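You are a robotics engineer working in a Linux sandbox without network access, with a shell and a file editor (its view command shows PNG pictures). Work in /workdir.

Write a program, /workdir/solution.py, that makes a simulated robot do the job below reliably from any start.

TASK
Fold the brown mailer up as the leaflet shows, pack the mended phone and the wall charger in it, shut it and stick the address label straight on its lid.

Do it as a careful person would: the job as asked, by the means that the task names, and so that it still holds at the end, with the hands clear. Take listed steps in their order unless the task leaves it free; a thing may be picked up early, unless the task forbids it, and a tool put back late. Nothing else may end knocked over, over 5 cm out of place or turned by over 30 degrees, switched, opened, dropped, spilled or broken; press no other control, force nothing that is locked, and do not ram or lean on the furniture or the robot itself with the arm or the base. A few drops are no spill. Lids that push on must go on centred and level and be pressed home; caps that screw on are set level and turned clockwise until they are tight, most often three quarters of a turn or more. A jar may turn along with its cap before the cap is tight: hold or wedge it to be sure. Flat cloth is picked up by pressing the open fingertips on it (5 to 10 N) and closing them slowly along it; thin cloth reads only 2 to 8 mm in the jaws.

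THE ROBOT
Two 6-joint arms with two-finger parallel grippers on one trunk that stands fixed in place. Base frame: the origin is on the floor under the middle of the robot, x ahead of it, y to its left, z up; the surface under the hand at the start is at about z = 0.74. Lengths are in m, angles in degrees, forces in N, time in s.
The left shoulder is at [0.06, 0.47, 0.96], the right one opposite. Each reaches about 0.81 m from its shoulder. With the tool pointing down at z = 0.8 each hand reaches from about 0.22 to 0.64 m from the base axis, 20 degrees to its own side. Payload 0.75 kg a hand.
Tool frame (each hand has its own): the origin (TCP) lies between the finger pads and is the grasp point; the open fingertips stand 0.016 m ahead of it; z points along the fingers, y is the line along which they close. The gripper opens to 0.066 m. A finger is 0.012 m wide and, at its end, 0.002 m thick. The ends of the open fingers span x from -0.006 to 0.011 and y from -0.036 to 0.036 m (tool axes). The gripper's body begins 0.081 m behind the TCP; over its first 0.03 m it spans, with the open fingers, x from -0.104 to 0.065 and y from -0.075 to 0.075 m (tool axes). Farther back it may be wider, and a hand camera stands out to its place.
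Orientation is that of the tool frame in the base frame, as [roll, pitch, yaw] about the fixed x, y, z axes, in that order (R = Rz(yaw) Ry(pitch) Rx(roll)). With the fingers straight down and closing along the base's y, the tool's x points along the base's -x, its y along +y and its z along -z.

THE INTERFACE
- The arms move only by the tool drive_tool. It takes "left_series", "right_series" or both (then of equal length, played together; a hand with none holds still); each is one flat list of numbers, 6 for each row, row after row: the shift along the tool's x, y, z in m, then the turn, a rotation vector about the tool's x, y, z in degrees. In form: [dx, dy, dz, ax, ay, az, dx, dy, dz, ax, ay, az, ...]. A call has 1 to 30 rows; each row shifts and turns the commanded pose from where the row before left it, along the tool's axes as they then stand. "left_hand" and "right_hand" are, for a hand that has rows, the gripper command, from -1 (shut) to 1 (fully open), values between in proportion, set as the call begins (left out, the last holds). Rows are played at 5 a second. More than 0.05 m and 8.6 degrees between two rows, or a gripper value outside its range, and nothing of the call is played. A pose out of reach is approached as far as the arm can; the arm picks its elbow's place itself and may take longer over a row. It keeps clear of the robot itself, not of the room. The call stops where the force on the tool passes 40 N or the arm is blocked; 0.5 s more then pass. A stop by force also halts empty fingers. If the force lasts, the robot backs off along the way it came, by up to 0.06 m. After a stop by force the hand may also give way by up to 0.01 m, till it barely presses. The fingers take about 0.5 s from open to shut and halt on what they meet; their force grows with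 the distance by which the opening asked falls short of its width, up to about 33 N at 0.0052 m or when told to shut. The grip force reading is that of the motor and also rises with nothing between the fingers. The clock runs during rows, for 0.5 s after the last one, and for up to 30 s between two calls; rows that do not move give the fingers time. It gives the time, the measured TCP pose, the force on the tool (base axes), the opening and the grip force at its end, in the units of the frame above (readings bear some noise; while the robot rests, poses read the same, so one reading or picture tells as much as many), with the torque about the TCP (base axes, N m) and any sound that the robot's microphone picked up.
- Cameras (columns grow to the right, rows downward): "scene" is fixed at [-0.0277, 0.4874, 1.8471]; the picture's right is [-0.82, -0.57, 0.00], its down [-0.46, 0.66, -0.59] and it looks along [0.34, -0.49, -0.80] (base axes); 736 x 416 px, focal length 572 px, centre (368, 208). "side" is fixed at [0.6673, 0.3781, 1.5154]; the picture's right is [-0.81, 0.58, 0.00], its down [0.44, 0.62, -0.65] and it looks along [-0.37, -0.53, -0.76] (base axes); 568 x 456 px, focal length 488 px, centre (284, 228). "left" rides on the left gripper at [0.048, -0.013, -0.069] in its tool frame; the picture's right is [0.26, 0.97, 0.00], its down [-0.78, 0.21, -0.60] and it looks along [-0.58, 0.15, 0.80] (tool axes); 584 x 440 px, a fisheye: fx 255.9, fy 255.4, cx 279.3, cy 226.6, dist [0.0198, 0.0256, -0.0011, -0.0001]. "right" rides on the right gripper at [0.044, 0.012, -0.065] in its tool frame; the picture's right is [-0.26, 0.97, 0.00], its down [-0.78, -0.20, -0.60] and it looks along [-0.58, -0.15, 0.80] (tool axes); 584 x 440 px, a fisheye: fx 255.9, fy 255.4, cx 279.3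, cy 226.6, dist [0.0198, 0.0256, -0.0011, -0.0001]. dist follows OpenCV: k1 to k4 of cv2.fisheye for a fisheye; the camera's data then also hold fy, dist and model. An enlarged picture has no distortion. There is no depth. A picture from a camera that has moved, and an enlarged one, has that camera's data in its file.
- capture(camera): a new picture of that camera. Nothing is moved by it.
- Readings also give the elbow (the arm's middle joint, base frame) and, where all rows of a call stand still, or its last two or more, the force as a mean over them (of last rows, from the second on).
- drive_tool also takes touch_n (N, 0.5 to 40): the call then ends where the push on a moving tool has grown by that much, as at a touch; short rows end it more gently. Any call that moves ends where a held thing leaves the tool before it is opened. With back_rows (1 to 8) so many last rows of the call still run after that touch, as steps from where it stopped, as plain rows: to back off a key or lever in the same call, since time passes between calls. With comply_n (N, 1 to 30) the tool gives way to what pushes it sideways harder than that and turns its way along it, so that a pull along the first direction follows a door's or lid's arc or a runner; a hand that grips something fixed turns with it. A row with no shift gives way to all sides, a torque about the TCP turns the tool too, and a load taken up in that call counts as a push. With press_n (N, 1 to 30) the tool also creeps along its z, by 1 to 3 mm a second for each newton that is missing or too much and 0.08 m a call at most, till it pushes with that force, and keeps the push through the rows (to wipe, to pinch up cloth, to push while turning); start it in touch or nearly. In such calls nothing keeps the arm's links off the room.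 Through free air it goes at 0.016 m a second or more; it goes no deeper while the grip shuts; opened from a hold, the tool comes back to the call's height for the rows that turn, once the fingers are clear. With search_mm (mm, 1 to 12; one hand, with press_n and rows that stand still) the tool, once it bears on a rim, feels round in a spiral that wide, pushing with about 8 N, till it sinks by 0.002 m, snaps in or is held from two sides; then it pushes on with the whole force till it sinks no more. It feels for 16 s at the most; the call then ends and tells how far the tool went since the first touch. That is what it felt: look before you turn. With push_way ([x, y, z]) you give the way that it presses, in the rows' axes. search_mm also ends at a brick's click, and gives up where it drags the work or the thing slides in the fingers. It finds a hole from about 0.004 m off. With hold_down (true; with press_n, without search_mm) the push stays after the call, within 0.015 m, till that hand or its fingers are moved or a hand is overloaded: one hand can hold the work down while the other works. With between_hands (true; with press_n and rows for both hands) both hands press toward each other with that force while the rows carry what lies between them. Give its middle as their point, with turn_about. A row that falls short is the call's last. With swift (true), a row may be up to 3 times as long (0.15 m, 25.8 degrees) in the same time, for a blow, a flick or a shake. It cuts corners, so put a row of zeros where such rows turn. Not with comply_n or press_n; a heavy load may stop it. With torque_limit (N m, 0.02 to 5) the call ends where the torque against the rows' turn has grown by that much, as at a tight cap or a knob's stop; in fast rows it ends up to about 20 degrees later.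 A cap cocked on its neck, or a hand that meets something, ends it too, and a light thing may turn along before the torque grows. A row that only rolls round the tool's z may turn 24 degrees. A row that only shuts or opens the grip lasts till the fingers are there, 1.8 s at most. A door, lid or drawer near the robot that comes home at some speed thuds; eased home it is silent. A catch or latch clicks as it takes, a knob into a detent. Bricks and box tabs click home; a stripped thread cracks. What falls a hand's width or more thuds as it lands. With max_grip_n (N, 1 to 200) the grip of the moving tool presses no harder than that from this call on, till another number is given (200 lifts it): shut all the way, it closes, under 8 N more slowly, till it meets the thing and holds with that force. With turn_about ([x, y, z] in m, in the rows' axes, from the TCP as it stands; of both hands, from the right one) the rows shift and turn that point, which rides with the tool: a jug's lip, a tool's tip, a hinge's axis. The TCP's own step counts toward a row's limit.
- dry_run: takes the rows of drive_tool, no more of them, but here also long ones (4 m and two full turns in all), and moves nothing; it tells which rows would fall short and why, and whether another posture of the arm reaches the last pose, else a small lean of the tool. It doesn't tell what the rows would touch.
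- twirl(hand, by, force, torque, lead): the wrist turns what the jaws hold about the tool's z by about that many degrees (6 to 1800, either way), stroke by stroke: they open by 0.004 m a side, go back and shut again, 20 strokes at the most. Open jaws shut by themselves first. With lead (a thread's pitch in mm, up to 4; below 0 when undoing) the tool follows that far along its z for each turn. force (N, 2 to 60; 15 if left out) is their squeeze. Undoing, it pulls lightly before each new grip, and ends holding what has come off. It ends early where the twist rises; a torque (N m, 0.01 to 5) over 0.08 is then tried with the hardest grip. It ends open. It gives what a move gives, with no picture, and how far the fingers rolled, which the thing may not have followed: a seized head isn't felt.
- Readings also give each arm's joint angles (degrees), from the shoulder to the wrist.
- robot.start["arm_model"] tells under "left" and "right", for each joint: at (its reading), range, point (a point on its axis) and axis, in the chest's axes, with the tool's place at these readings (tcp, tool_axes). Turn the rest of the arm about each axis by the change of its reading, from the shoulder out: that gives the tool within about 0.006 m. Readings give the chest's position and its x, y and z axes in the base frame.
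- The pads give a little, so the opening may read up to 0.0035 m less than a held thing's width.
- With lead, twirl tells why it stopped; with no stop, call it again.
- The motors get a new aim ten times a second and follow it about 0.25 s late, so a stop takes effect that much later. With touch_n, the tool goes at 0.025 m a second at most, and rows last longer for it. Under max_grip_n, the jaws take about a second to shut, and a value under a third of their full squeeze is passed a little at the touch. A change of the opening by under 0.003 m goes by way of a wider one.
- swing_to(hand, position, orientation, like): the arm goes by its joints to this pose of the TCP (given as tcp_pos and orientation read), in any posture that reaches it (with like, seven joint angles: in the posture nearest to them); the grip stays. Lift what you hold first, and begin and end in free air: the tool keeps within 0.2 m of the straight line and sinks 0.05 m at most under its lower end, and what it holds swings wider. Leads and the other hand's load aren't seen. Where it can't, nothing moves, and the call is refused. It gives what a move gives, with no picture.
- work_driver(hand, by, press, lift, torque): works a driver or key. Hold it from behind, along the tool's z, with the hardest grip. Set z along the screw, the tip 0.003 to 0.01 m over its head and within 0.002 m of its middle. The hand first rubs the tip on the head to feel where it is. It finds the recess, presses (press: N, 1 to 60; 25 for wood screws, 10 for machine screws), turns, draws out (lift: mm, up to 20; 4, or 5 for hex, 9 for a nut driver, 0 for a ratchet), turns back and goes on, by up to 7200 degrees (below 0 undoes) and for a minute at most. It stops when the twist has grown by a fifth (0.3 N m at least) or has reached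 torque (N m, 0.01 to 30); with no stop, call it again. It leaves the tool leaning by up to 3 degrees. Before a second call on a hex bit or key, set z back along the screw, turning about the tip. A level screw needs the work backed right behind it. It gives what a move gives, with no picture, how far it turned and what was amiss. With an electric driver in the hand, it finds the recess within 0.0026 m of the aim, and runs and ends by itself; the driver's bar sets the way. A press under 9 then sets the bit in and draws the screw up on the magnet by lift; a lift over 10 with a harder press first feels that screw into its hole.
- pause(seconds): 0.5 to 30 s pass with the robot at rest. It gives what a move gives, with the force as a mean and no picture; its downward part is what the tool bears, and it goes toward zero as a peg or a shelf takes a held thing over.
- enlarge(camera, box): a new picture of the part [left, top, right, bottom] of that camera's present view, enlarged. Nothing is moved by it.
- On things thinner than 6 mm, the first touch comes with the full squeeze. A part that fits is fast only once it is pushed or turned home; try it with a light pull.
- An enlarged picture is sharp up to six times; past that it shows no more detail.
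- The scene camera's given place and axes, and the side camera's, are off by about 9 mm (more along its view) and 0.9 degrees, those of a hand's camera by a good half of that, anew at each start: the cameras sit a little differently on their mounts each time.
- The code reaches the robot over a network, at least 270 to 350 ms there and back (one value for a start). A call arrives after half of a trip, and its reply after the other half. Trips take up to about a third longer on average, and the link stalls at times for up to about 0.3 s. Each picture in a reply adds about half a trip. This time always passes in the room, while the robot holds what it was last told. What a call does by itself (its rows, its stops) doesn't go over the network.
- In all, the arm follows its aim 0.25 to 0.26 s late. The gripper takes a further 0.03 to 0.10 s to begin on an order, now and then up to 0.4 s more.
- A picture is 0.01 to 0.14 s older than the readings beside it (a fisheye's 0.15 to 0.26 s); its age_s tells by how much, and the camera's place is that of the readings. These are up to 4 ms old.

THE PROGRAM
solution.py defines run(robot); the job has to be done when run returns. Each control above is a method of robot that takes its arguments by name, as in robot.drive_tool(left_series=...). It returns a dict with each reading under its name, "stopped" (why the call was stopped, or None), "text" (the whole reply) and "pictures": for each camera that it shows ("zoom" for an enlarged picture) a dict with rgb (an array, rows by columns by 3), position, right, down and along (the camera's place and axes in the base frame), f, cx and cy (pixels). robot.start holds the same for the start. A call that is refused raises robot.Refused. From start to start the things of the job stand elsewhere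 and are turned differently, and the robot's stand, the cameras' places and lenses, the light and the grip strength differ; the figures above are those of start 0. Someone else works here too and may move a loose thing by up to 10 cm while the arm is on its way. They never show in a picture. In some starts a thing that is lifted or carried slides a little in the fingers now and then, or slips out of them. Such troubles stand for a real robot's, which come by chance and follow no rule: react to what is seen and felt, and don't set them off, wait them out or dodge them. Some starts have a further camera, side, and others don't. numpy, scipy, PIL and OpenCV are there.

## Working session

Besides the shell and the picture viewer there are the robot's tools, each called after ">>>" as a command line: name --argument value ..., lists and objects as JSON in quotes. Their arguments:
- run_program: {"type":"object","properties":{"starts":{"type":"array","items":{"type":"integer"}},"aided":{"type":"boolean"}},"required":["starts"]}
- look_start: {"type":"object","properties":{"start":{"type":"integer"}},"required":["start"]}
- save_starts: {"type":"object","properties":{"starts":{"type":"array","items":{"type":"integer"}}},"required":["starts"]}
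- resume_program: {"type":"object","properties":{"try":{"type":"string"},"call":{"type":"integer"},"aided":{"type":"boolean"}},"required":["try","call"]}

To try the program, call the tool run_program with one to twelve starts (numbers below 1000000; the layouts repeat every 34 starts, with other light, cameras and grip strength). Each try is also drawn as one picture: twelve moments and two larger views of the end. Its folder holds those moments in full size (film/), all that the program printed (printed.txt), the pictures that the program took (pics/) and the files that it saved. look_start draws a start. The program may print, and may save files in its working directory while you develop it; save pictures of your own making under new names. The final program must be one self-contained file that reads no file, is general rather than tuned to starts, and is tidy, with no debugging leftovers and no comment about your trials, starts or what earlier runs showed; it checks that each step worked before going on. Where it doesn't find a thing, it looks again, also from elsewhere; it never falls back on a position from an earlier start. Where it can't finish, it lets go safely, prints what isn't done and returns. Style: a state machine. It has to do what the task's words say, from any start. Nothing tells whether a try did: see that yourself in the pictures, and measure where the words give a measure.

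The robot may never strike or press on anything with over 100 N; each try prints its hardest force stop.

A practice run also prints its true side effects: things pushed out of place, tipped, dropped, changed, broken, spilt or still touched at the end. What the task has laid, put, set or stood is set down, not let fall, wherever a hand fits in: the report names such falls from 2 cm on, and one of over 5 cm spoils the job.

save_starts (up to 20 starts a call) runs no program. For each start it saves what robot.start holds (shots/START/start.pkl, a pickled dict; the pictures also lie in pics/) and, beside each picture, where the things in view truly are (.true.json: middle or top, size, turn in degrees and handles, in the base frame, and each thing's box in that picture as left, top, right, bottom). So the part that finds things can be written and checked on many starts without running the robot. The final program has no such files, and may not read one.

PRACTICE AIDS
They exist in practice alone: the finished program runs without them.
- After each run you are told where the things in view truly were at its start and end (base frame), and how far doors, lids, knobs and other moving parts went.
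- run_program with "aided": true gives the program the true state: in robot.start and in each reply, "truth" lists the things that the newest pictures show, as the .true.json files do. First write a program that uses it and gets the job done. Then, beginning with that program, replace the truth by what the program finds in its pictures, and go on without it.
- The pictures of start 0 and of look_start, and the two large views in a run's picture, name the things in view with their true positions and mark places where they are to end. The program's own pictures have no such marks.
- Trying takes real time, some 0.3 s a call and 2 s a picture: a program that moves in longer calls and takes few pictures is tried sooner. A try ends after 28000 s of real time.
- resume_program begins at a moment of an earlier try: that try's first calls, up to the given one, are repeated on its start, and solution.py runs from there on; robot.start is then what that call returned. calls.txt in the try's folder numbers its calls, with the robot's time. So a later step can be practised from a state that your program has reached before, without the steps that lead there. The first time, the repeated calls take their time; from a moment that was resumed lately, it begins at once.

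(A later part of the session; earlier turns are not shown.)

>>> run_program --starts '[12,1,0,20]' --aided true

```text
start 12: the program ran to its end; ended at 575 s after 409 calls; force stops 0; side effects: none; picture: runs/081_start12/film.png
truly, at the start (base frame, m): brown mailer middle [0.332, -0.066, 0.741], turned -85.0 degrees; mended phone middle [0.288, -0.341, 0.748], turned -37.0 degrees; brown mailer inside top [0.336, -0.066, 0.743], turned -85.0 degrees; wall charger middle [0.555, -0.262, 0.749], turned -54.0 degrees; address label middle [0.515, 0.187, 0.815], turned -56.0 degrees; brown mailer left outer wall middle [0.321, 0.051, 0.741], turned to -0.0 degrees (shut 90.0, open 0.0); brown mailer left wall top middle [0.318, 0.084, 0.741], turned to -0.0 degrees (shut 90.0, open 0.0); brown mailer left back ear middle [0.401, 0.048, 0.741], turned to 0.0 degrees (shut 90.0, open 0.0); brown mailer left inner wall middle [0.315, 0.116, 0.741], turned to -0.0 degrees (shut 90.0, open 0.0); brown mailer left front ear middle [0.243, 0.034, 0.741], turned to -0.0 degrees (shut 90.0, open 0.0); brown mailer left lid wing middle [0.483, 0.046, 0.741], turned to 0.0 degrees (shut 90.0, open 0.0); brown mailer back wall middle [0.412, -0.059, 0.741], turned to -0.0 degrees (shut 90.0, open 0.0); brown mailer front wall middle [0.251, -0.073, 0.741], turned to 0.0 degrees (shut 90.0, open 0.0); brown mailer right inner wall middle [0.348, -0.248, 0.741], turned to -0.0 degrees (shut 90.0, open 0.0); brown mailer right wall top middle [0.345, -0.217, 0.741], turned to -0.0 degrees (shut 90.0, open 0.0); brown mailer right outer wall middle [0.342, -0.184, 0.741], turned to -0.0 degrees (shut 90.0, open 0.0)
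truly, at the end (base frame, m): brown mailer middle [0.37, -0.138, 0.741], turned -100.0 degrees; mended phone middle [0.559, -0.361, 0.748], turned 149.0 degrees; brown mailer inside top [0.374, -0.139, 0.743], turned -100.0 degrees; wall charger middle [0.555, -0.262, 0.749], turned -54.0 degrees; address label middle [0.515, 0.187, 0.815], turned -56.0 degrees; brown mailer right inner wall middle [0.339, -0.318, 0.742], turned to 0.7 degrees (shut 90.0, open 0.0); brown mailer left front ear middle [0.328, -0.023, 0.768], turned to -14.5 degrees (shut 90.0, open 0.0); brown mailer right lid wing middle [0.448, -0.252, 0.841], turned to 0.1 degrees (shut 90.0, open 0.0); brown mailer right wall top middle [0.344, -0.287, 0.742], turned to -0.4 degrees (shut 90.0, open 0.0); brown mailer right front ear middle [0.292, -0.233, 0.768], turned to -14.4 degrees (shut 90.0, open 0.0); brown mailer left inner wall middle [0.402, 0.042, 0.742], turned to 0.3 degrees (shut 90.0, open 0.0); brown mailer left wall top middle [0.396, 0.01, 0.742], turned to 0.5 degrees (shut 90.0, open 0.0); brown mailer right outer wall middle [0.35, -0.255, 0.742], turned to 0.3 degrees (shut 90.0, open 0.0); brown mailer right back ear middle [0.417, -0.255, 0.765], turned to -9.5 degrees (shut 90.0, open 0.0); brown mailer left outer wall middle [0.39, -0.022, 0.742], turned to 0.2 degrees (shut 90.0, open 0.0); brown mailer left back ear middle [0.429, -0.056, 0.776], turned to 73.4 degrees (shut 90.0, open 0.0)
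truly, parts that move: brown mailer left outer wall turns from 90 (shut) to 0 (open) degrees: -0 at the start, -0 to 0.7 on the way, 0.2 at the end; brown mailer left wall top turns from 90 (shut) to 0 (open) degrees: -0 at the start, -0 to 0.5 on the way, 0.5 at the end; brown mailer left back ear turns from 90 (shut) to 0 (open) degrees: 0 at the start, -24.5 to 143.4 on the way, 73.4 at the end; brown mailer left inner wall turns from 90 (shut) to 0 (open) degrees: -0 at the start, -0 to 0.3 on the way, 0.3 at the end; brown mailer left front ear turns from 90 (shut) to 0 (open) degrees: -0 at the start, -32.5 to -0 on the way, -14.5 at the end; brown mailer left lid wing turns from 90 (shut) to 0 (open) degrees: 0 at the start, 0 to 1.2 on the way, 0.9 at the end; brown mailer back wall turns from 90 (shut) to 0 (open) degrees: -0 at the start, -0 to 148.2 on the way, 65.4 at the end; brown mailer front wall turns from 90 (shut) to 0 (open) degrees: 0 at the start, 0 to 148.6 on the way, 81.7 at the end

start 1: the program ran to its end; ended at 527 s after 373 calls; force stops 2, the hardest at 41 N; side effects: rp mailer right front ear is still touched; picture: runs/081_start1/film.png
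truly, at the start (base frame, m): brown mailer middle [0.284, -0.06, 0.741], turned -121.0 degrees; mended phone middle [0.5, -0.343, 0.748], turned -34.0 degrees; brown mailer inside top [0.287, -0.062, 0.743], turned -121.0 degrees; wall charger middle [0.548, -0.237, 0.749], turned 43.0 degrees; address label middle [0.437, 0.163, 0.815], turned -104.0 degrees; brown mailer left outer wall middle [0.344, 0.042, 0.741], turned to 0.0 degrees (shut 90.0, open 0.0); brown mailer left wall top middle [0.361, 0.07, 0.741], turned to -0.0 degrees (shut 90.0, open 0.0); brown mailer left back ear middle [0.407, -0.008, 0.741], turned to 0.0 degrees (shut 90.0, open 0.0); brown mailer left inner wall middle [0.378, 0.097, 0.741], turned to -0.0 degrees (shut 90.0, open 0.0); brown mailer left front ear middle [0.271, 0.073, 0.741], turned to -0.0 degrees (shut 90.0, open 0.0); label feeder middle [0.482, 0.152, 0.777], turned -104.0 degrees; brown mailer back wall middle [0.353, -0.101, 0.741], turned to 0.0 degrees (shut 90.0, open 0.0); brown mailer front wall middle [0.215, -0.018, 0.741], turned to -0.0 degrees (shut 90.0, open 0.0); brown mailer left lid wing middle [0.472, -0.058, 0.741], turned to 0.0 degrees (shut 90.0, open 0.0); brown mailer lid middle [0.422, -0.142, 0.741], turned to -0.0 degrees (shut 90.0, open 0.0); brown mailer right lid wing middle [0.371, -0.227, 0.741], turned to 0.0 degrees (shut 90.0, open 0.0)
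truly, at the end (base frame, m): brown mailer middle [0.269, -0.244, 0.741], turned -102.0 degrees; mended phone middle [0.593, -0.366, 0.748], turned -151.0 degrees; brown mailer inside top [0.273, -0.244, 0.743], turned -102.0 degrees; wall charger middle [0.558, -0.231, 0.749], turned 36.0 degrees; address label middle [0.437, 0.163, 0.815], turned -104.0 degrees; brown mailer right lid wing middle [0.305, -0.352, 0.85], turned to 0.2 degrees (shut 90.0, open 0.0); brown mailer tuck flap middle [0.33, -0.257, 0.926], turned to 0.2 degrees (shut 90.0, open 0.0); brown mailer right back ear middle [0.304, -0.36, 0.769], turned to -13.5 degrees (shut 90.0, open 0.0); label feeder middle [0.482, 0.153, 0.777], turned -104.0 degrees; brown mailer lid middle [0.326, -0.256, 0.85], turned to 0.6 degrees (shut 90.0, open 0.0); brown mailer left inner wall middle [0.307, -0.065, 0.742], turned to 0.2 degrees (shut 90.0, open 0.0); brown mailer right inner wall middle [0.23, -0.422, 0.742], turned to -0.0 degrees (shut 90.0, open 0.0); brown mailer right wall top middle [0.237, -0.391, 0.742], turned to 0.2 degrees (shut 90.0, open 0.0); brown mailer right outer wall middle [0.244, -0.359, 0.742], turned to 0.1 degrees (shut 90.0, open 0.0); brown mailer left wall top middle [0.3, -0.096, 0.742], turned to -0.2 degrees (shut 90.0, open 0.0); brown mailer right front ear middle [0.187, -0.335, 0.769], turned to -12.5 degrees (shut 90.0, open 0.0)
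truly, parts that move: brown mailer left outer wall turns from 90 (shut) to 0 (open) degrees: 0 at the start, -0.1 to 2.8 on the way, 0 at the end; brown mailer left wall top turns from 90 (shut) to 0 (open) degrees: -0 at the start, -0.8 to 1.9 on the way, -0.2 at the end; brown mailer left back ear turns from 90 (shut) to 0 (open) degrees: 0 at the start, -33.3 to 1.2 on the way, -13.6 at the end; brown mailer left inner wall turns from 90 (shut) to 0 (open) degrees: -0 at the start, -0 to 0.9 on the way, 0.2 at the end; brown mailer left front ear turns from 90 (shut) to 0 (open) degrees: -0 at the start, -38.1 to 0.1 on the way, -17.8 at the end; brown mailer back wall turns from 90 (shut) to 0 (open) degrees: 0 at the start, 0 to 149.3 on the way, 107.2 at the end; brown mailer front wall turns from 90 (shut) to 0 (open) degrees: -0 at the start, -0 to 149.9 on the way, 82 at the end; brown mailer left lid wing turns from 90 (shut) to 0 (open) degrees: 0 at the start, 0 to 0.9 on the way, 0.8 at the end

start 0: the program ran to its end; ended at 881 s after 635 calls; force stops 2, the hardest at 40 N; side effects: none; picture: runs/081_start0/film.png
truly, at the start (base frame, m): brown mailer middle [0.319, -0.069, 0.741], turned -73.0 degrees; mended phone middle [0.405, -0.342, 0.748], turned 44.0 degrees; brown mailer inside top [0.322, -0.068, 0.743], turned -73.0 degrees; wall charger middle [0.541, -0.329, 0.749], turned -3.0 degrees; address label middle [0.442, 0.202, 0.815], turned -89.0 degrees; brown mailer left back ear middle [0.362, 0.057, 0.741], turned to 0.0 degrees (shut 90.0, open 0.0); brown mailer left outer wall middle [0.283, 0.043, 0.741], turned to -0.0 degrees (shut 90.0, open 0.0); brown mailer left wall top middle [0.273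, 0.075, 0.741], turned to -0.0 degrees (shut 90.0, open 0.0); brown mailer left inner wall middle [0.264, 0.105, 0.741], turned to -0.0 degrees (shut 90.0, open 0.0); brown mailer left lid wing middle [0.442, 0.073, 0.741], turned to 0.0 degrees (shut 90.0, open 0.0); brown mailer back wall middle [0.396, -0.045, 0.741], turned to -0.0 degrees (shut 90.0, open 0.0); brown mailer left front ear middle [0.21, 0.009, 0.741], turned to -0.0 degrees (shut 90.0, open 0.0); brown mailer lid middle [0.472, -0.021, 0.741], turned to -0.0 degrees (shut 90.0, open 0.0); label feeder middle [0.488, 0.203, 0.777], turned -89.0 degrees; brown mailer front wall middle [0.242, -0.093, 0.741], turned to 0.0 degrees (shut 90.0, open 0.0); brown mailer tuck flap middle [0.544, 0.002, 0.741], turned to -0.0 degrees (shut 90.0, open 0.0)
truly, at the end (base frame, m): brown mailer middle [0.24, 0.027, 0.741], turned -91.0 degrees; mended phone middle [0.405, -0.342, 0.748], turned 44.0 degrees; brown mailer inside top [0.244, 0.027, 0.743], turned -91.0 degrees; wall charger middle [0.541, -0.329, 0.749], turned -3.0 degrees; address label middle [0.442, 0.202, 0.815], turned -89.0 degrees; brown mailer left lid wing middle [0.325, 0.123, 0.846], turned to 0.7 degrees (shut 90.0, open 0.0); brown mailer right lid wing middle [0.32, -0.074, 0.846], turned to 1.1 degrees (shut 90.0, open 0.0); brown mailer right wall top middle [0.237, -0.099, 0.79], turned to 37.0 degrees (shut 90.0, open 0.0); brown mailer left inner wall middle [0.244, 0.21, 0.743], turned to 1.0 degrees (shut 90.0, open 0.0); brown mailer right inner wall middle [0.237, -0.073, 0.804], turned to 71.8 degrees (shut 90.0, open 0.0); black plug middle [0.261, 0.322, 0.746], turned 180.0 degrees; brown mailer left wall top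 middle [0.243, 0.178, 0.742], turned to 0.9 degrees (shut 90.0, open 0.0); brown mailer left back ear middle [0.281, 0.116, 0.775], turned to 76.4 degrees (shut 90.0, open 0.0); white plug middle [0.316, 0.357, 0.744], turned 180.0 degrees; brown mailer right back ear middle [0.276, -0.064, 0.775], turned to 76.9 degrees (shut 90.0, open 0.0); brown mailer right outer wall middle [0.237, -0.08, 0.764], turned to 50.0 degrees (shut 90.0, open 0.0)
truly, parts that move: brown mailer left back ear turns from 90 (shut) to 0 (open) degrees: 0 at the start, -28.3 to 145.1 on the way, 76.4 at the end; brown mailer left outer wall turns from 90 (shut) to 0 (open) degrees: -0 at the start, -1.5 to 5.4 on the way, 0.4 at the end; brown mailer left wall top turns from 90 (shut) to 0 (open) degrees: -0 at the start, -0.9 to 2.9 on the way, 0.9 at the end; brown mailer left inner wall turns from 90 (shut) to 0 (open) degrees: -0 at the start, -0 to 2.1 on the way, 1 at the end; brown mailer left lid wing turns from 90 (shut) to 0 (open) degrees: 0 at the start, 0 to 1.3 on the way, 0.7 at the end; brown mailer back wall turns from 90 (shut) to 0 (open) degrees: -0 at the start, -0 to 149.9 on the way, 72.5 at the end; brown mailer left front ear turns from 90 (shut) to 0 (open) degrees: -0 at the start, -26.3 to 151.3 on the way, 62 at the end; brown mailer lid turns from 90 (shut) to 0 (open) degrees: -0 at the start, -0.1 to 13.8 on the way, 1.2 at the end

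start 20: the program ran to its end; ended at 1065 s after 692 calls; force stops 1, the hardest at 40 N; side effects: none; picture: runs/081_start20/film.png
truly, at the start (base frame, m): brown mailer middle [0.328, -0.099, 0.741], turned -87.0 degrees; mended phone middle [0.372, -0.411, 0.748], turned -74.0 degrees; brown mailer inside top [0.332, -0.098, 0.743], turned -87.0 degrees; wall charger middle [0.603, -0.334, 0.749], turned -174.0 degrees; address label middle [0.509, 0.166, 0.815], turned -91.0 degrees; brown mailer right inner wall middle [0.337, -0.281, 0.741], turned to -0.0 degrees (shut 90.0, open 0.0); brown mailer right wall top middle [0.335, -0.249, 0.741], turned to -0.0 degrees (shut 90.0, open 0.0); brown mailer right outer wall middle [0.334, -0.216, 0.741], turned to -0.0 degrees (shut 90.0, open 0.0); brown mailer right back ear middle [0.413, -0.202, 0.741], turned to 0.0 degrees (shut 90.0, open 0.0); brown mailer right front ear middle [0.254, -0.209, 0.741], turned to -0.0 degrees (shut 90.0, open 0.0); brown mailer left outer wall middle [0.323, 0.019, 0.741], turned to -0.0 degrees (shut 90.0, open 0.0); brown mailer right lid wing middle [0.493, -0.19, 0.741], turned to 0.0 degrees (shut 90.0, open 0.0); brown mailer left wall top middle [0.322, 0.052, 0.741], turned to -0.0 degrees (shut 90.0, open 0.0); brown mailer left front ear middle [0.244, 0.005, 0.741], turned to -0.0 degrees (shut 90.0, open 0.0); brown mailer left inner wall middle [0.32, 0.084, 0.741], turned to -0.0 degrees (shut 90.0, open 0.0); brown mailer left back ear middle [0.403, 0.012, 0.741], turned to 0.0 degrees (shut 90.0, open 0.0)
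truly, at the end (base frame, m): brown mailer middle [0.336, 0.0, 0.741], turned -91.0 degrees; mended phone middle [0.372, -0.411, 0.748], turned -74.0 degrees; brown mailer inside top [0.34, -0.001, 0.743], turned -91.0 degrees; wall charger middle [0.603, -0.334, 0.749], turned -174.0 degrees; address label middle [0.509, 0.166, 0.815], turned -91.0 degrees; brown mailer right wall top middle [0.334, -0.126, 0.791], turned to 32.8 degrees (shut 90.0, open 0.0); brown mailer right inner wall middle [0.334, -0.1, 0.806], turned to 72.2 degrees (shut 90.0, open 0.0); black plug middle [0.311, 0.272, 0.746], turned 180.0 degrees; brown mailer right lid wing middle [0.402, -0.1, 0.85], turned to 1.1 degrees (shut 90.0, open 0.0); brown mailer left lid wing middle [0.404, 0.097, 0.849], turned to 1.0 degrees (shut 90.0, open 0.0); brown mailer left inner wall middle [0.338, 0.182, 0.743], turned to 1.0 degrees (shut 90.0, open 0.0); brown mailer left wall top middle [0.338, 0.15, 0.742], turned to 0.9 degrees (shut 90.0, open 0.0); brown mailer right outer wall middle [0.334, -0.107, 0.765], turned to 51.8 degrees (shut 90.0, open 0.0); white plug middle [0.366, 0.307, 0.744], turned 180.0 degrees; brown mailer left front ear middle [0.303, 0.089, 0.772], turned to 78.1 degrees (shut 90.0, open 0.0); brown mailer right front ear middle [0.301, -0.089, 0.772], turned to 80.4 degrees (shut 90.0, open 0.0)
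truly, parts that move: brown mailer right inner wall turns from 90 (shut) to 0 (open) degrees: -0 at the start, -0 to 122.1 on the way, 72.2 at the end; brown mailer right wall top turns from 90 (shut) to 0 (open) degrees: -0 at the start, -0 to 70.5 on the way, 32.8 at the end; brown mailer right outer wall turns from 90 (shut) to 0 (open) degrees: -0 at the start, -2.8 to 90.5 on the way, 51.8 at the end; brown mailer right back ear turns from 90 (shut) to 0 (open) degrees: 0 at the start, -26.1 to 157.3 on the way, 89.2 at the end; brown mailer right front ear turns from 90 (shut) to 0 (open) degrees: -0 at the start, -28.9 to 149.9 on the way, 80.4 at the end; brown mailer left outer wall turns from 90 (shut) to 0 (open) degrees: -0 at the start, -1 to 5.5 on the way, 0.7 at the end; brown mailer right lid wing turns from 90 (shut) to 0 (open) degrees: 0 at the start, 0 to 2.1 on the way, 1.1 at the end; brown mailer left wall top turns from 90 (shut) to 0 (open) degrees: -0 at the start, -0.8 to 2.7 on the way, 0.9 at the end
```

```bash
cd /workdir; for k in 20; do echo "--- $k"; sed -n '/fold_ears/,$p' runs/081_start$k/out.txt | cut -c1-170 | grep -v '^room\|^route' | grep -v ' look front=8.$' ; done
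```

```text
--- 20
== #283 t419 fold_ears
  #294 look box(1,-8,0,t1) back=78 front=90
  #307 look box(1,2,1) front=82
  #317 look box(-0,2,-1) back=75 front=90
  #324 look box(2,-0,-0) 
 #329 20 F1.2 l -118,50,20 e(4,-4,1) g0.0/26 Lbear=22 back=89
 #330 50 F0.9 l -109,30,25 e(4,-0,1) g0.0/26 box(1,-0,-1,t2) Lbear=49
  !! [('fold_ears', 1697), ('sweep', 1304), ('work', 1053)] box(1,-0,-1,t2) 
fold_ears: the left hand cannot reach [0.3 0.1 0.8]
  #338 look box(-2,-1,0) Lbear=23 back=81 front=82
== #338 t498 fold_ears
  #345 look front=90
  #351 look box(0,-2,0) back=78
  #366 look front=90
 #371 50 F1.2 l -109,29,26 e(4,-2,2) g0.0/25 Lbear=54
 #372 90 F1.0 l -86,17,33 e(2,-1,1) g0.0/26 Lbear=89
 #373 130 F0.9 l -67,29,39 e(-1,2,1) g0.0/26 Lbear=121 back=69
 #374 160 F0.7 l -55,47,37 e(-1,2,0) g0.0/26 Lbear=146 back=58
  #379 look Lbear=75 back=66
  #387 look Rbear=-9
 #392 20 F1.2 l -120,-45,26 e(1,5,-0) g0.0/26 Lfear=22
 #393 50 F1.1 l -109,-29,26 e(1,1,-1) g0.0/26 Lfear=49
 #394 90 F1.1 l -89,-19,27 e(-0,-0,0) g0.0/26 Lfear=87
 #395 130 F0.8 l -67,-25,26 e(1,-2,-1) g0.0/26 Lfear=134
 #396 160 F0.7 l -58,-28,26 e(1,-1,-0) g0.0/26 Lfear=149
  #401 look Lfear=78
  #407 look box(-1,-3,0) 
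  #416 look back=81
  #423 look back=79
  #439 look box(1,0,0,t1) front=89
 #444 20 F1.3 r 119,52,21 e(-5,-3,2) g0.0/26 Rbear=19 back=91
 #445 50 F1.1 r 110,30,26 e(-3,-1,2) g0.0/26 box(-0,-1,-0,t2) Rbear=47 front=92
 #446 90 F0.9 r 86,17,32 e(-2,-1,1) g0.0/26 Rbear=93 back=84
 #447 130 F0.7 r 66,29,39 e(-0,2,1) g0.0/26 Rbear=125 back=72
 #448 160 F0.6 r 55,46,37 e(1,1,-0) g0.0/26 Rbear=150 back=61
  #452 look Rbear=78
 #457 20 F1.2 r 119,-45,28 e(-1,5,1) g0.0/26 Rfear=23 back=66
 #458 50 F1.0 r 110,-28,27 e(-0,2,0) g0.0/26 Rfear=50
 #459 90 F1.0 r 89,-18,27 e(0,0,0) g0.0/26 Rfear=90
 #460 130 F0.8 r 68,-24,27 e(-1,-1,0) g0.0/26 Rfear=135
 #461 160 F0.7 r 58,-27,26 e(-1,-0,-0) g0.0/26 Rfear=150
  #465 look Rfear=78
  #475 look back=82
== #475 t709 fold_sides
  #482 look back=79
 #488 lowered l -44,-53,32 e(-1,0,0) g2.0/33 r 180,-16,43 e(2,-1,-2) g0.0/26 Rinner=11 Rtop=12 Router=24 Linner=2 front=89
 #490 up l -44,-53,32 e(-1,1,0) g2.0/33 r 92,-14,98 e(-1,-2,-1) g0.0/25 Rinner=6 Rtop=6 Router=87 Rbear=89 Rfear=89
 #501 roll r 79,-5,67 e(4,3,-2) g48.3/0 Rinner=16 Rtop=64 Router=90 Rbear=96 back=75
 #503 roll r 72,-5,50 e(1,3,0) g48.1/0 Rinner=41 Rtop=70 Rbear=98
 #506 roll r 74,-5,13 e(-1,3,2) g32.0/1 Rinner=96 Rtop=60 Rbear=89
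 #507 closed r 87,-7,13 e(1,1,-4) g8.5/25 box(2,-1,-1,t1) Rinner=121
 #509 down8 r 87,-7,12 e(2,1,6) g8.5/25 box(2,-1,-1) back=78
 #510 eased r 86,-8,10 e(1,0,-0) g12.7/5 box(2,-1,-1,t1) Rtop=54
 #513 down12 r 87,-4,9 e(2,4,3) g8.7/16 box(2,-1,-1) Rtop=60
 #514 eased r 86,-6,10 e(1,2,-0) g12.8/1 box(3,-2,-1) Rtop=57
 #517 down7 r 88,-6,2 e(3,2,-4) g9.0/8 box(3,-2,-1) Rtop=61 front=91
 #518 eased r 87,-5,11 e(2,3,1) g13.2/1 box(3,-2,-1) Rinner=119 Rtop=58
 #521 down20 r 87,-2,14 e(2,6,8) g8.8/21 box(2,-1,-0) Rtop=62 back=80
 #523 open r 88,-3,14 e(1,-2,-1) g30.5/0 box(2,-2,-1) Rinner=111 Rtop=56
 #530 rim r 77,-9,64 e(-2,-1,3) g0.1/24 box(3,-2,-1) Rinner=84 Rtop=33 Router=54 Rbear=86 Rfear=86
  #536 look box(3,-2,-1) Rinner=72 Router=52 Rbear=78
  #542 look Rfear=80 front=82
  !! [('fold_sides', 1735), ('steady', 1678), ('hold', 1389)] Rinner=82 Router=77 Rbear=155 Rfear=86 back=91 front=80
fold_sides: something is in the way of the right hand
  #554 look Rinner=72 Router=52 Rbear=83 Rfear=79 back=82
== #554 t836 fold_sides
  #563 look box(1,-3,1) Rfear=85 front=89
 #568 roof r 80,-8,52 e(-1,-1,0) g48.1/0 Rinner=76 Rtop=38 Router=74 Rbear=114 Rfear=88
 #570 roll r 71,-8,49 e(0,0,-1) g48.5/0 Rinner=78 Router=84 Rbear=88
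 #573 roll r 75,-7,12 e(-0,1,1) g31.7/1 Rinner=103 Rtop=53 Router=89
 #574 closed r 86,-7,12 e(0,1,-5) g8.4/24 box(1,0,0,t1) Rinner=120 Rtop=59
 #576 down8 r 86,-8,9 e(0,0,3) g8.4/24 
 #577 eased r 84,-7,10 e(-1,1,0) g13.2/1 Rinner=116
 #580 down12 r 86,-5,5 e(0,3,-1) g8.7/13 Rtop=64
 #581 eased r 86,-8,11 e(1,0,1) g13.0/0 Rtop=60
 #584 down7 r 87,-8,2 e(1,-0,-4) g9.0/7 Rtop=66
 #585 eased r 85,-7,10 e(0,1,0) g13.2/0 Rtop=61
 #588 down20 r 86,-3,11 e(0,5,5) g8.9/18 Rtop=64
 #590 open r 87,-3,11 e(1,-0,0) g30.6/1 Rinner=111 Rtop=58
 #594 rim r 76,-8,64 e(-3,-0,3) g0.0/23 Rinner=83 Rtop=35 Router=54
  #600 look Rinner=72 Router=52 Rbear=83 Rfear=86
  #606 look box(1,-2,-1) back=79
  #612 look Rfear=80 front=82
  !! [('fold_sides', 1735), ('steady', 1678), ('hold', 1389)] Rinner=84 Rtop=32 Router=76 Rbear=157 Rfear=131 back=92 front=88
fold_sides: something is in the way of the right hand
  #623 look Rinner=72 Router=52 Rbear=87 Rfear=80 back=82 front=82
== #623 t949 fold_sides
  #633 look box(1,-5,0) Rfear=86 front=89
 #637 roof r 81,-8,52 e(-0,-1,0) g48.1/0 Rinner=75 Rtop=39 Router=74 Rbear=122 Rfear=88
 #639 roll r 73,-8,48 e(2,0,-2) g47.9/0 Rinner=80 Router=83 Rbear=88
 #642 roll r 75,-8,11 e(-0,0,0) g31.7/0 Rinner=104 Rtop=52 Router=89
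 #643 closed r 86,-8,14 e(1,-0,-3) g8.5/25 box(1,-1,-1,t1) Rinner=120 Rtop=59
 #645 down8 r 86,-9,10 e(1,-1,4) g8.5/24 box(1,-2,-1) 
 #646 eased r 86,-9,10 e(1,-1,0) g13.2/0 box(1,-2,-1) Rinner=117
 #649 down12 r 85,-7,5 e(-0,1,-1) g9.1/12 Rtop=62
 #650 eased r 85,-9,10 e(0,-1,-0) g13.2/0 Rtop=60
 #653 down7 r 85,-5,14 e(-1,3,8) g8.9/19 Rtop=63
 #654 eased r 85,-7,11 e(-0,1,1) g13.6/0 Rtop=61
 #657 down20 r 85,-4,12 e(-1,4,6) g8.8/19 Rtop=64
 #659 open r 84,-5,14 e(-1,-0,2) g30.7/0 Rinner=109 Rtop=57
 #663 rim r 76,-8,63 e(-3,-0,2) g0.1/23 Rinner=82 Rtop=36 Router=53 Rbear=90
  #669 look Rinner=72 Rbear=87
  #675 look box(1,-2,-0) Rfear=86 back=79
  #681 look Router=51 Rfear=80 front=82
  !! [('fold_sides', 1735), ('steady', 1678), ('hold', 1389)] Rinner=83 Rtop=32 Router=75 Rbear=157 Rfear=134 back=92 front=88
fold_sides: something is in the way of the right hand
  #692 look Rinner=72 Router=52 Rbear=89 Rfear=80 back=82 front=82
== #692 t1063 end {'Rinner': 72, 'Rtop': 33, 'Router': 52, 'Rbear': 89, 'Rfear': 80, 'Louter': 1, 'Rwing': 1, 'Ltop': 1, 'Lfear': 78, 'Linner': 1, 'Lbear': 74, 'Lwing': 1
```

```bash
cd /workdir && ls runs | sed -n '50,80p' | tr '\n' ' '; for r in 054 055 056 060 061; do echo "--- $r"; f=$(ls runs/${r}_*/out.txt 2>/dev/null || ls runs/${r}_*/printed.txt); tail -28 $f | cut -c1-190; done
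```

```text
048_start12 049_start12 050_start12 051_start12 052_start12 053_start12 054_start12 055_start12 056_start12 057_start12 058_start12 059_start12 060_start12 061_start12 062_start12 063_start12 064_start12 065_start12 066_start12 067_start12 068_start12 069_start12 070_start12 071_start1 071_start12 071_start13 071_start15 071_start21 071_start3 071_start7 071_start9 --- 054
== #225 probe
#228 roll r 78,-7,21.2 e(-2,2,-1.8) g22.0/9 box(0,0,-0,t2) innerR=72 topR=91
#231 roll r 80,-8,23.6 e(-0,-0,-2.4) g17.7/9 box(0,0,0,t3) front=91 innerR=90 topR=79
#234 roll r 83,-9,24.5 e(0,-1,-2.5) g12.9/8 box(0,0,-0,t3) innerR=110 topR=70
#237 roll r 84,-8,24.7 e(1,-0,-2.3) g8.6/14 box(0,0,0,t3) 
#240 roll r 84,-8,22.1 e(0,-0,0.1) g8.6/14 box(0,0,0,t2) 
#243 roll r 84,-6,19.3 e(1,2,2.3) g8.6/14 box(0,0,0) front=90 innerR=104 topR=76
#247 eased r 82,-2,23.2 e(-3,6,3.9) g16.0/0 box(0,0,0) innerR=102
#251 open r 80,-0,24.4 e(-4,7,5.1) g29.8/0 box(0,0,0) topR=78
#254 free r 84,-3,92.4 e(-1,3,3.2) g29.8/0 box(0,0,-0) 
== #255 next {'topL': 1, 'bearL': -28, 'innerL': 2, 'fearL': -6, 'back': 86, 'front': 89, 'innerR': 101, 'topR': 78, 'outerR': 90, 'fearR': 89, 'bearR': 89, 'wingR': 1}
--- 055
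== #254 probe
#259 over r 83,-8,70.6 e(-1,0,0.6) g0.1/26 box(0,0,-0) 
#263 press 3 r 84,-9,61.3 e(0,-0,-0.7) g0.1/26 box(0,0,0) innerR=100 topR=79
#266 press 6 r 84,-8,61.2 e(0,-0,-0.8) g0.1/26 box(0,0,0) 
#269 press 10 r 84,-8,61.2 e(0,-1,-0.8) g0.1/26 box(0,0,0) 
#272 press 15 r 84,-8,61.2 e(0,-1,-0.8) g0.1/26 box(0,0,0) 
#276 free r 81,-6,90.8 e(-3,3,4.7) g0.1/26 box(0,0,-0) 
== #277 next {'topL': 1, 'bearL': -28, 'innerL': 2, 'fearL': -6, 'back': 86, 'front': 89, 'innerR': 99, 'topR': 80, 'outerR': 90, 'fearR': 89, 'bearR': 89, 'wingR': 1}
--- 056
== #254 probe
#259 over r 80,-8,69.4 e(0,-0,-0.6) g0.1/26 box(0,0,-0) 
  SOUND click
#263 press 3 r 79,-8,61.4 e(-0,-0,0.4) g0.1/26 box(0,0,0) innerR=98 topR=81
#266 press 8 r 79,-8,60.5 e(-0,-0,-0.5) g0.1/26 box(0,0,0) innerR=90 topR=89
#269 press 15 r 79,-8,60.1 e(-0,-1,-0.9) g0.1/26 box(0,0,0) innerR=87 topR=93
#273 free r 77,-3,90.0 e(-2,6,4.9) g0.1/26 box(0,0,-0) lid=-1
== #276 next {'topL': 1, 'bearL': -28, 'innerL': 2, 'fearL': -6, 'back': 86, 'front': 89, 'innerR': 87, 'topR': 93, 'outerR': 90, 'fearR': 89, 'bearR': 89, 'wingR': 1}
--- 060
#305 shifted r 45,-52,31.7 e(-2,-1,0.3) g1.6/33 box(0,0,0) bearL=79
#314 fear l -54,-30,19.8 e(0,-2,-2.0) g0.0/25 box(0,0,0) fearL=157
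#317 rest l -137,-13,61.7 e(-0,2,1.4) g0.0/26 box(0,0,0) fearL=84
#323 lifted l -238,-12,22.7 e(-0,-0,0.7) g0.0/26 r 51,-51,42.3 e(-3,1,0.9) g1.6/33 box(0,0,0,t14) 
#324 under l -183,-14,21.8 e(-1,-2,-0.2) g0.0/26 r 51,-52,42.0 e(-2,0,0.6) g1.6/33 box(-0,0,-0,t14) 
#326 lowered l -179,-11,43.5 e(-1,1,-1.1) g0.0/26 r 44,-50,31.4 e(0,2,-0.0) g1.6/33 box(0,3,-2) outerL=27 topL=9 innerL=8
#329 up l -142,-16,84.8 e(0,2,1.3) g0.0/26 r 45,-52,31.3 e(0,2,-0.0) g1.6/33 box(0,0,-0) outerL=57 fearL=87
#332 up l -92,-13,98.8 e(1,-1,-0.4) g0.0/26 r 45,-52,31.3 e(-0,1,-0.0) g1.6/33 box(0,0,-0) outerL=86 topL=7 innerL=6 fearL=89
#336 roll l -105,-6,77.1 e(-2,2,-0.3) g45.0/0 box(0,0,0) outerL=90 topL=12 bearL=90 innerL=8
#339 roll l -100,-5,69.9 e(-5,2,-0.1) g44.8/0 box(0,0,0) topL=43 innerL=10
#342 roll l -95,-6,61.0 e(-3,2,-1.0) g45.4/0 box(0,0,0) topL=85
#345 roll l -75,-6,58.3 e(-3,2,-1.7) g49.0/0 box(0,0,0) topL=88 innerL=7
#348 roll l -70,-6,51.5 e(1,2,1.5) g47.5/0 box(0,0,0) topL=93 innerL=10
#351 roll l -72,-6,40.4 e(1,2,2.4) g42.2/0 box(0,0,0) topL=96 innerL=28
#354 roll l -75,-7,28.9 e(2,1,2.9) g33.6/1 box(0,0,0) topL=98 innerL=47
#357 roll l -77,-7,22.8 e(2,0,0.8) g23.1/1 box(0,0,-0) innerL=61
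#360 roll l -79,-8,22.7 e(1,-2,-3.3) g21.2/10 box(0,0,-0,t1) topL=95 innerL=66
#363 roll l -80,-8,24.8 e(2,-2,-3.2) g18.8/10 box(0,0,0,t1) topL=85 innerL=80
#367 down l -81,-8,20.0 e(2,-1,1.0) g17.2/9 box(0,0,0) topL=80 innerL=88
#380 free l -77,-8,87.6 e(-0,0,1.2) g0.0/26 box(0,0,0) outerL=52 topL=57 bearL=83 innerL=50 fearL=86
== #380 wings
#388 wing l -108,47,104.7 e(-2,6,1.1) g0.0/26 box(0,0,-0,t2) outerL=50 bearL=87 wingL=6 front=91
#391 wing l -80,45,108.6 e(-7,15,3.3) g0.0/26 box(0,0,-0,t3) topL=59 wingL=10 lid=14
#394 wing l -68,47,105.4 e(-9,17,0.8) g0.0/26 box(0,0,0,t2) topL=63 innerL=55 wingL=21
#397 wing l -56,61,108.0 e(-9,18,4.7) g0.0/26 box(0,0,-0) lid=16
#400 wing l -51,66,107.0 e(-8,16,4.5) g0.0/26 box(0,0,-0) wingL=13
#403 rest l -128,32,140.5 e(0,1,0.9) g0.0/26 box(0,0,-0,t2) topL=60 innerL=53 wingL=8 back=91
[('wings', 930), ('hold', 785), ('travel', 616)] Trouble('the left hand finds no clear way to [ 0.283 -0.022  0.821]')
--- 061
== #354 probe
#357 low l -73,-7,13.4 e(1,1,2.4) g32.3/2 box(0,0,0) topL=98 innerL=56
#360 closed l -85,-7,15.1 e(0,0,-1.9) g8.1/23 box(0,0,-0) topL=70 innerL=110
#361 soft l -85,-7,15.3 e(0,-0,-1.7) g8.1/24 box(0,0,-0) 
#364 down l -85,-6,14.6 e(1,1,4.6) g8.1/23 box(0,0,0) topL=72 innerL=108
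#369 off l -84,-5,80.3 e(-0,2,0.3) g30.5/0 box(0,0,-0) topL=78 innerL=102
  SOUND click
#379 free l -78,-9,85.6 e(1,0,0.1) g0.2/24 box(0,0,-0) topL=90 innerL=89
== #379 next {'outerL': 90, 'topL': 90, 'bearL': 89, 'innerL': 89, 'fearL': 89, 'wingL': -1, 'back': 84, 'front': 90, 'innerR': 87, 'topR': 92, 'outerR': 90, 'fearR': 89, 'bearR': 89, 'wingR
```

```bash
cd /workdir && grep -n -A32 "def roll" src_ctx6/*.py | cut -c1-220 | head -70; grep -n "ROLL" src_ctx6/*.py | cut -c1-260 | head; for k in 0 12 1; do echo "--- $k"; grep -v '^room\|^route' runs/081_start$k/out.txt | cut -c1-150 | grep -v ' look front=8.$' | grep -B4 -A3 '!!\|STOP' | head -60 ; done
```

```text
src_ctx6/fold.py:245:    def roll(self, s):
src_ctx6/fold.py-246-        at = lambda u, z, lean=0, gap=9: self.at(s, [u, -8, z], (lean, -6), 90, (-1, 0), gap)
src_ctx6/fold.py-247-        self.go(**{s: at(88, 100, 15, 0)})
src_ctx6/fold.py-248-        self.settle(s, within=0.002, tries=2)
src_ctx6/fold.py-249-        for u, z, lean, gap, f in ((82, 82, 12, 45, 1), (73, 72, 5, 45, 2), (69, 62, 0, 45, 4), (48, 60, 0, 49, 1.5), (47, 50, 0, 48, 1), (52, 38, 0, 42, 1),
src_ctx6/fold.py-250-                                   (58, 26, 0, 34, 1), (59, 11, 0, 32, 0)):
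src_ctx6/fold.py-251-            self.go(**{s: at(u, z, lean, gap)}, grip={s: gap / 1000}, force={s: -f * UP}, step=0.008, max_grip_n=25, sliding=True)
src_ctx6/fold.py-252-        self.go(**{s: [at(90 - g, z, 0, g) for g, z in ((26, 11), (20, 13), (14, 15), (9, 17))]}, grip={s: 0}, force={s: UP}, step=0.004, max_grip_n=25, sliding=True, wait=3)
src_ctx6/fold.py-253-        self.st('closed', s)  #dev
src_ctx6/fold.py-254-        self.go(**{s: at(81, 10)}, force={s: -14 * UP}, step=0.003, sliding=True, wait=1)
src_ctx6/fold.py-255-        self.ease(s)
src_ctx6/fold.py-256-        self.close(s, 0.03)
src_ctx6/fold.py-257-        self.go(**{s: at(69, 80, 0, 30)})
src_ctx6/fold.py-258-        top = lambda z: self.at(s, [79.5, -8, z], (0, -6), 0)
src_ctx6/fold.py-259-        self.go(**{s: top(70)}, grip={s: 0}, turn=8)
src_ctx6/fold.py-260-        self.settle(s)
src_ctx6/fold.py-261-        self.go(**{s: top(61)}, step=0.003)
src_ctx6/fold.py-262-        self.go(force={s: -9 * UP}, wait=1)
src_ctx6/fold.py-263-        self.lift_off(s)
src_ctx6/fold.py-264-        self.look()  #dev
src_ctx6/fold.py-265-        self.st('free', s)  #dev
src_ctx6/fold.py-266-
src_ctx6/fold.py-267-    def wing(self, s):
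src_ctx6/fold.py-268-        at = lambda a, off=0: self.at(s, *contact('wingR', (117, 155), {'back': np.interp(a, [80, 130], [91, 84]), 'lid': np.interp(a, [70, 140], [10, -8]), 'wingR': a}, (55, np.interp(a, [60, 150], 
src_ctx6/fold.py-269-        self.look()
src_ctx6/fold.py-270-        a0 = 0
src_ctx6/fold.py-271-        self.travel(s, backed(at(a0, 34), 50), 0)
src_ctx6/fold.py-272-        self.go(**{s: at(a0, 34)}, step=0.015)
src_ctx6/fold.py-273-        self.settle(s, within=0.002)
src_ctx6/fold.py-274-        kept = dict(self.folds)  #dev
src_ctx6/fold.py-275-        for a in (20, 45, 70, 100, 130, 160, 172):
src_ctx6/fold.py-276-            self.go(**{s: [at(x) for x in np.linspace(a0, a, 4)]}, force={s: -1.6 * self.way(s, sind(a), cosd(a))}, step=0.012)
src_ctx6/fold.py-277-            a0 = a
--- 0
 #110 turned r 98,-73,19 e(-0,-1,-1) g51.3/24 front=42
 #111 turned r 98,-69,23 e(-0,-1,0) g51.3/25 front=52
 #112 turned r 98,-77,12 e(-0,-1,-0) g51.6/25 front=25
 #114 rocked r 97,-80,21 e(-1,-0,1) g58.9/2 box(0,0,0,t2) Louter=2 front=21 Rfear=2 Router=-2
  #115 STOP stopped in row 3 (left hand): the force on the tool passed its limit at 40 N (the readings
  !! [('crease_front', 1555), ('lever', 1587), ('rock_out', 1598)] box(-2,-0,-0) Router=0
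crease_front: stopped in row 3 (left hand): the force on the tool passed its limit at 40 N (the readings are from after the stop); the commanded pose 
  #126 look box(-2,-0,-0) 
== #126 t191 crease_front
--
 #358 90 F2.3 l -80,8,32 e(8,-9,1) g0.0/25 Lbear=100 back=83 front=89
 #359 130 F2.0 l -63,28,40 e(3,2,2) g0.0/26 Lbear=123 back=65
 #360 160 F1.7 l -57,50,39 e(-2,6,2) g0.0/26 Lbear=140 back=51
  #365 look Lbear=72 back=66
  !! [('fold_ears', 1701), ('expect', 1542)] 
fold_ears: the left back ear stands at 72 degrees
  #375 look front=81 Rbear=-9
== #375 t509 fold_ears
--
 #447 130 F0.9 l -66,-24,27 e(2,-2,-0) g0.0/26 Lfear=138
 #448 160 F0.8 l -59,-28,25 e(0,-1,-2) g0.0/25 Lfear=151
  #453 look Lfear=79
  #461 look box(3,0,-0) 
  !! [('fold_ears', 1702), ('right_back', 1712), ('work', 1053)] 
fold_ears: the left hand cannot reach [0.3 0.1 0.8]
== #474 t639 fold_ears
  #485 look box(-1,-2,0) back=68 front=90
--
 #592 down12 r 86,-6,11 e(1,2,5) g9.0/16 box(2,-1,-0) Rtop=60
 #593 eased r 85,-8,10 e(-0,-0,-0) g13.0/0 box(2,-2,-1,t1) Rtop=56
 #596 down7 r 87,-11,2 e(1,-3,-4) g9.3/5 box(3,-2,-1) Rtop=60
 #597 eased r 85,-8,10 e(-0,-0,0) g13.5/1 box(3,-2,-1) Rinner=118 Rtop=57
  #600 STOP stopped in row 10 (right hand): the force on the tool passed its limit at 40 N (the readin
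  !! [('fold_sides', 1738), ('roll_side', 1787), ('work', 1053)] box(-0,-2,-1,t1) Rtop=61
fold_sides: stopped in row 10 (right hand): the force on the tool passed its limit at 40 N (the readings are from after the stop); the commanded pose 
  #615 look box(-8,-93,-1) Lfear=62 front=80 Rinner=72 Rtop=37 Router=50 Rbear=77
== #615 t849 fold_sides
  #616 STOP stopped in row 16 (left hand): the arm was blocked (arm near the robot's body); the comman
  !! [('fold_sides', 1727), ('steady', 1678), ('hold', 1387)] back=72
fold_sides: stopped in row 16 (left hand): the arm was blocked (arm near the robot's body); the commanded pose is now the measured one
== #625 t864 fold_sides
  !! [('fold_sides', 1727), ('steady', 1678), ('hold', 1387)] 
fold_sides: left hand out of reach, approached as far as the arm can: row 15 (row 15: the arm would meet the robot's body; short by 0.004 m and 2.0 de
== #635 t878 end {'Lbear': 76, 'Louter': 0, 'Ltop': 1, 'Linner': 1, 'Lwing': 1, 'back': 72, 'Lfear': 62, 'lid': 1, 'front': 80, 'tuck': -1, 'Rinner': 
--- 12
  #304 look box(-4,-3,1) back=78
  #310 look box(-3,-1,0) 
  #316 look box(-3,0,0) 
 #320 20 F0.9 l -118,46,22 e(5,-9,2) g0.0/26 Lbear=23 back=95
  !! [('fold_ears', 1697), ('sweep', 1304), ('work', 1053)] 
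fold_ears: the left hand cannot reach [ 0.4 -0.   0.8]
  #330 look box(-2,-2,1) Lbear=5 back=80 front=82
== #330 t458 fold_ears
--
 #392 90 F0.7 l -86,15,35 e(2,-2,4) g0.0/26 Lbear=92 back=82
 #393 130 F0.8 l -69,28,39 e(-3,1,1) g0.0/26 Lbear=120 back=72
 #394 160 F0.6 l -57,46,38 e(-4,2,1) g0.0/25 Lbear=143 back=59
  #399 look Lbear=74 back=65
  !! [('fold_ears', 1701), ('expect', 1542)] 
fold_ears: the left back ear stands at 74 degrees
  #409 look box(-2,-0,0) front=82
== #409 t573 end {'Louter': 0, 'Ltop': 0, 'Lbear': 73, 'Linner': 0, 'Lfear': -14, 'Lwing': 1, 'back': 65, 'front': 82, 'Rinner': 1, 'Rtop': 0, 'Router
--- 1
cal 11 ['scene', 'side'] [5.9 3.5 0.2]
== #56 t93 clear_table
== #56 t93 crease_front
  #80 look box(-8,1,-6) 
  !! [('crease_front', 1550), ('make_room', 1282), ('move', 1365)] 
crease_front: left hand out of reach, approached as far as the arm can: row 1 (row 1: the arm would meet the robot's body; short by 0.003 m and 1.0 de
  #95 look box(1,2,-0) 
== #95 t150 crease_front
--
  #284 look box(0,2,0,t26) Lfear=-18 front=83 Rfear=-18
== #284 t397 stand_front
== #284 t397 stand_back
  #289 look box(1,3,2,t24) 
  !! [('stand_back', 1657), ('make_room', 1280), ('take_hold', 1379)] box(-6,30,5,t3) 
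stand_back: the front wall is not between the fingers
  #298 look box(-6,30,5,t3) 
== #298 t414 stand_back
--
  #308 look box(0,-6,-0,t3) front=86
  #315 look box(-1,1,0,t3) 
  #323 look box(2,2,0,t17) back=25 front=82
  #328 look box(-0,-0,-0,t17) lid=0
  #336 STOP stopped in row 8 (right hand): the force on the tool passed its limit at 41 N (the reading
  !! [('stand_back', 1664), ('work', 1053), ('go', 320)] Lbear=-19 back=144 Rbear=-19
stand_back: stopped in row 8 (right hand): the force on the tool passed its limit at 41 N (the readings are from after the stop); the commanded pose i
  #348 look box(8,-45,-11) Lbear=-8 back=96 Rbear=-8
== #348 t484 stand_back
  #353 look back=81
  #361 STOP stopped in row 8 (right hand): the force on the tool passed its limit at 40 N (the reading
  !! [('stand_back', 1664), ('work', 1053), ('go', 320)] Lbear=-29 back=148 Rbear=-29
stand_back: stopped in row 8 (right hand): the force on the tool passed its limit at 40 N (the readings are from after the stop); the commanded pose i
  #373 look box(0,-18,4) Lbear=-14 back=107 Rbear=-14 Rfear=-12
== #373 t524 end {'Louter': 0, 'Ltop': 0, 'Lbear': -14, 'Linner': 0, 'Lfear': -18, 'back': 107, 'front': 82, 'Lwing': 1, 'lid': 1, 'Rwing': 0, 'Rbear'
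```

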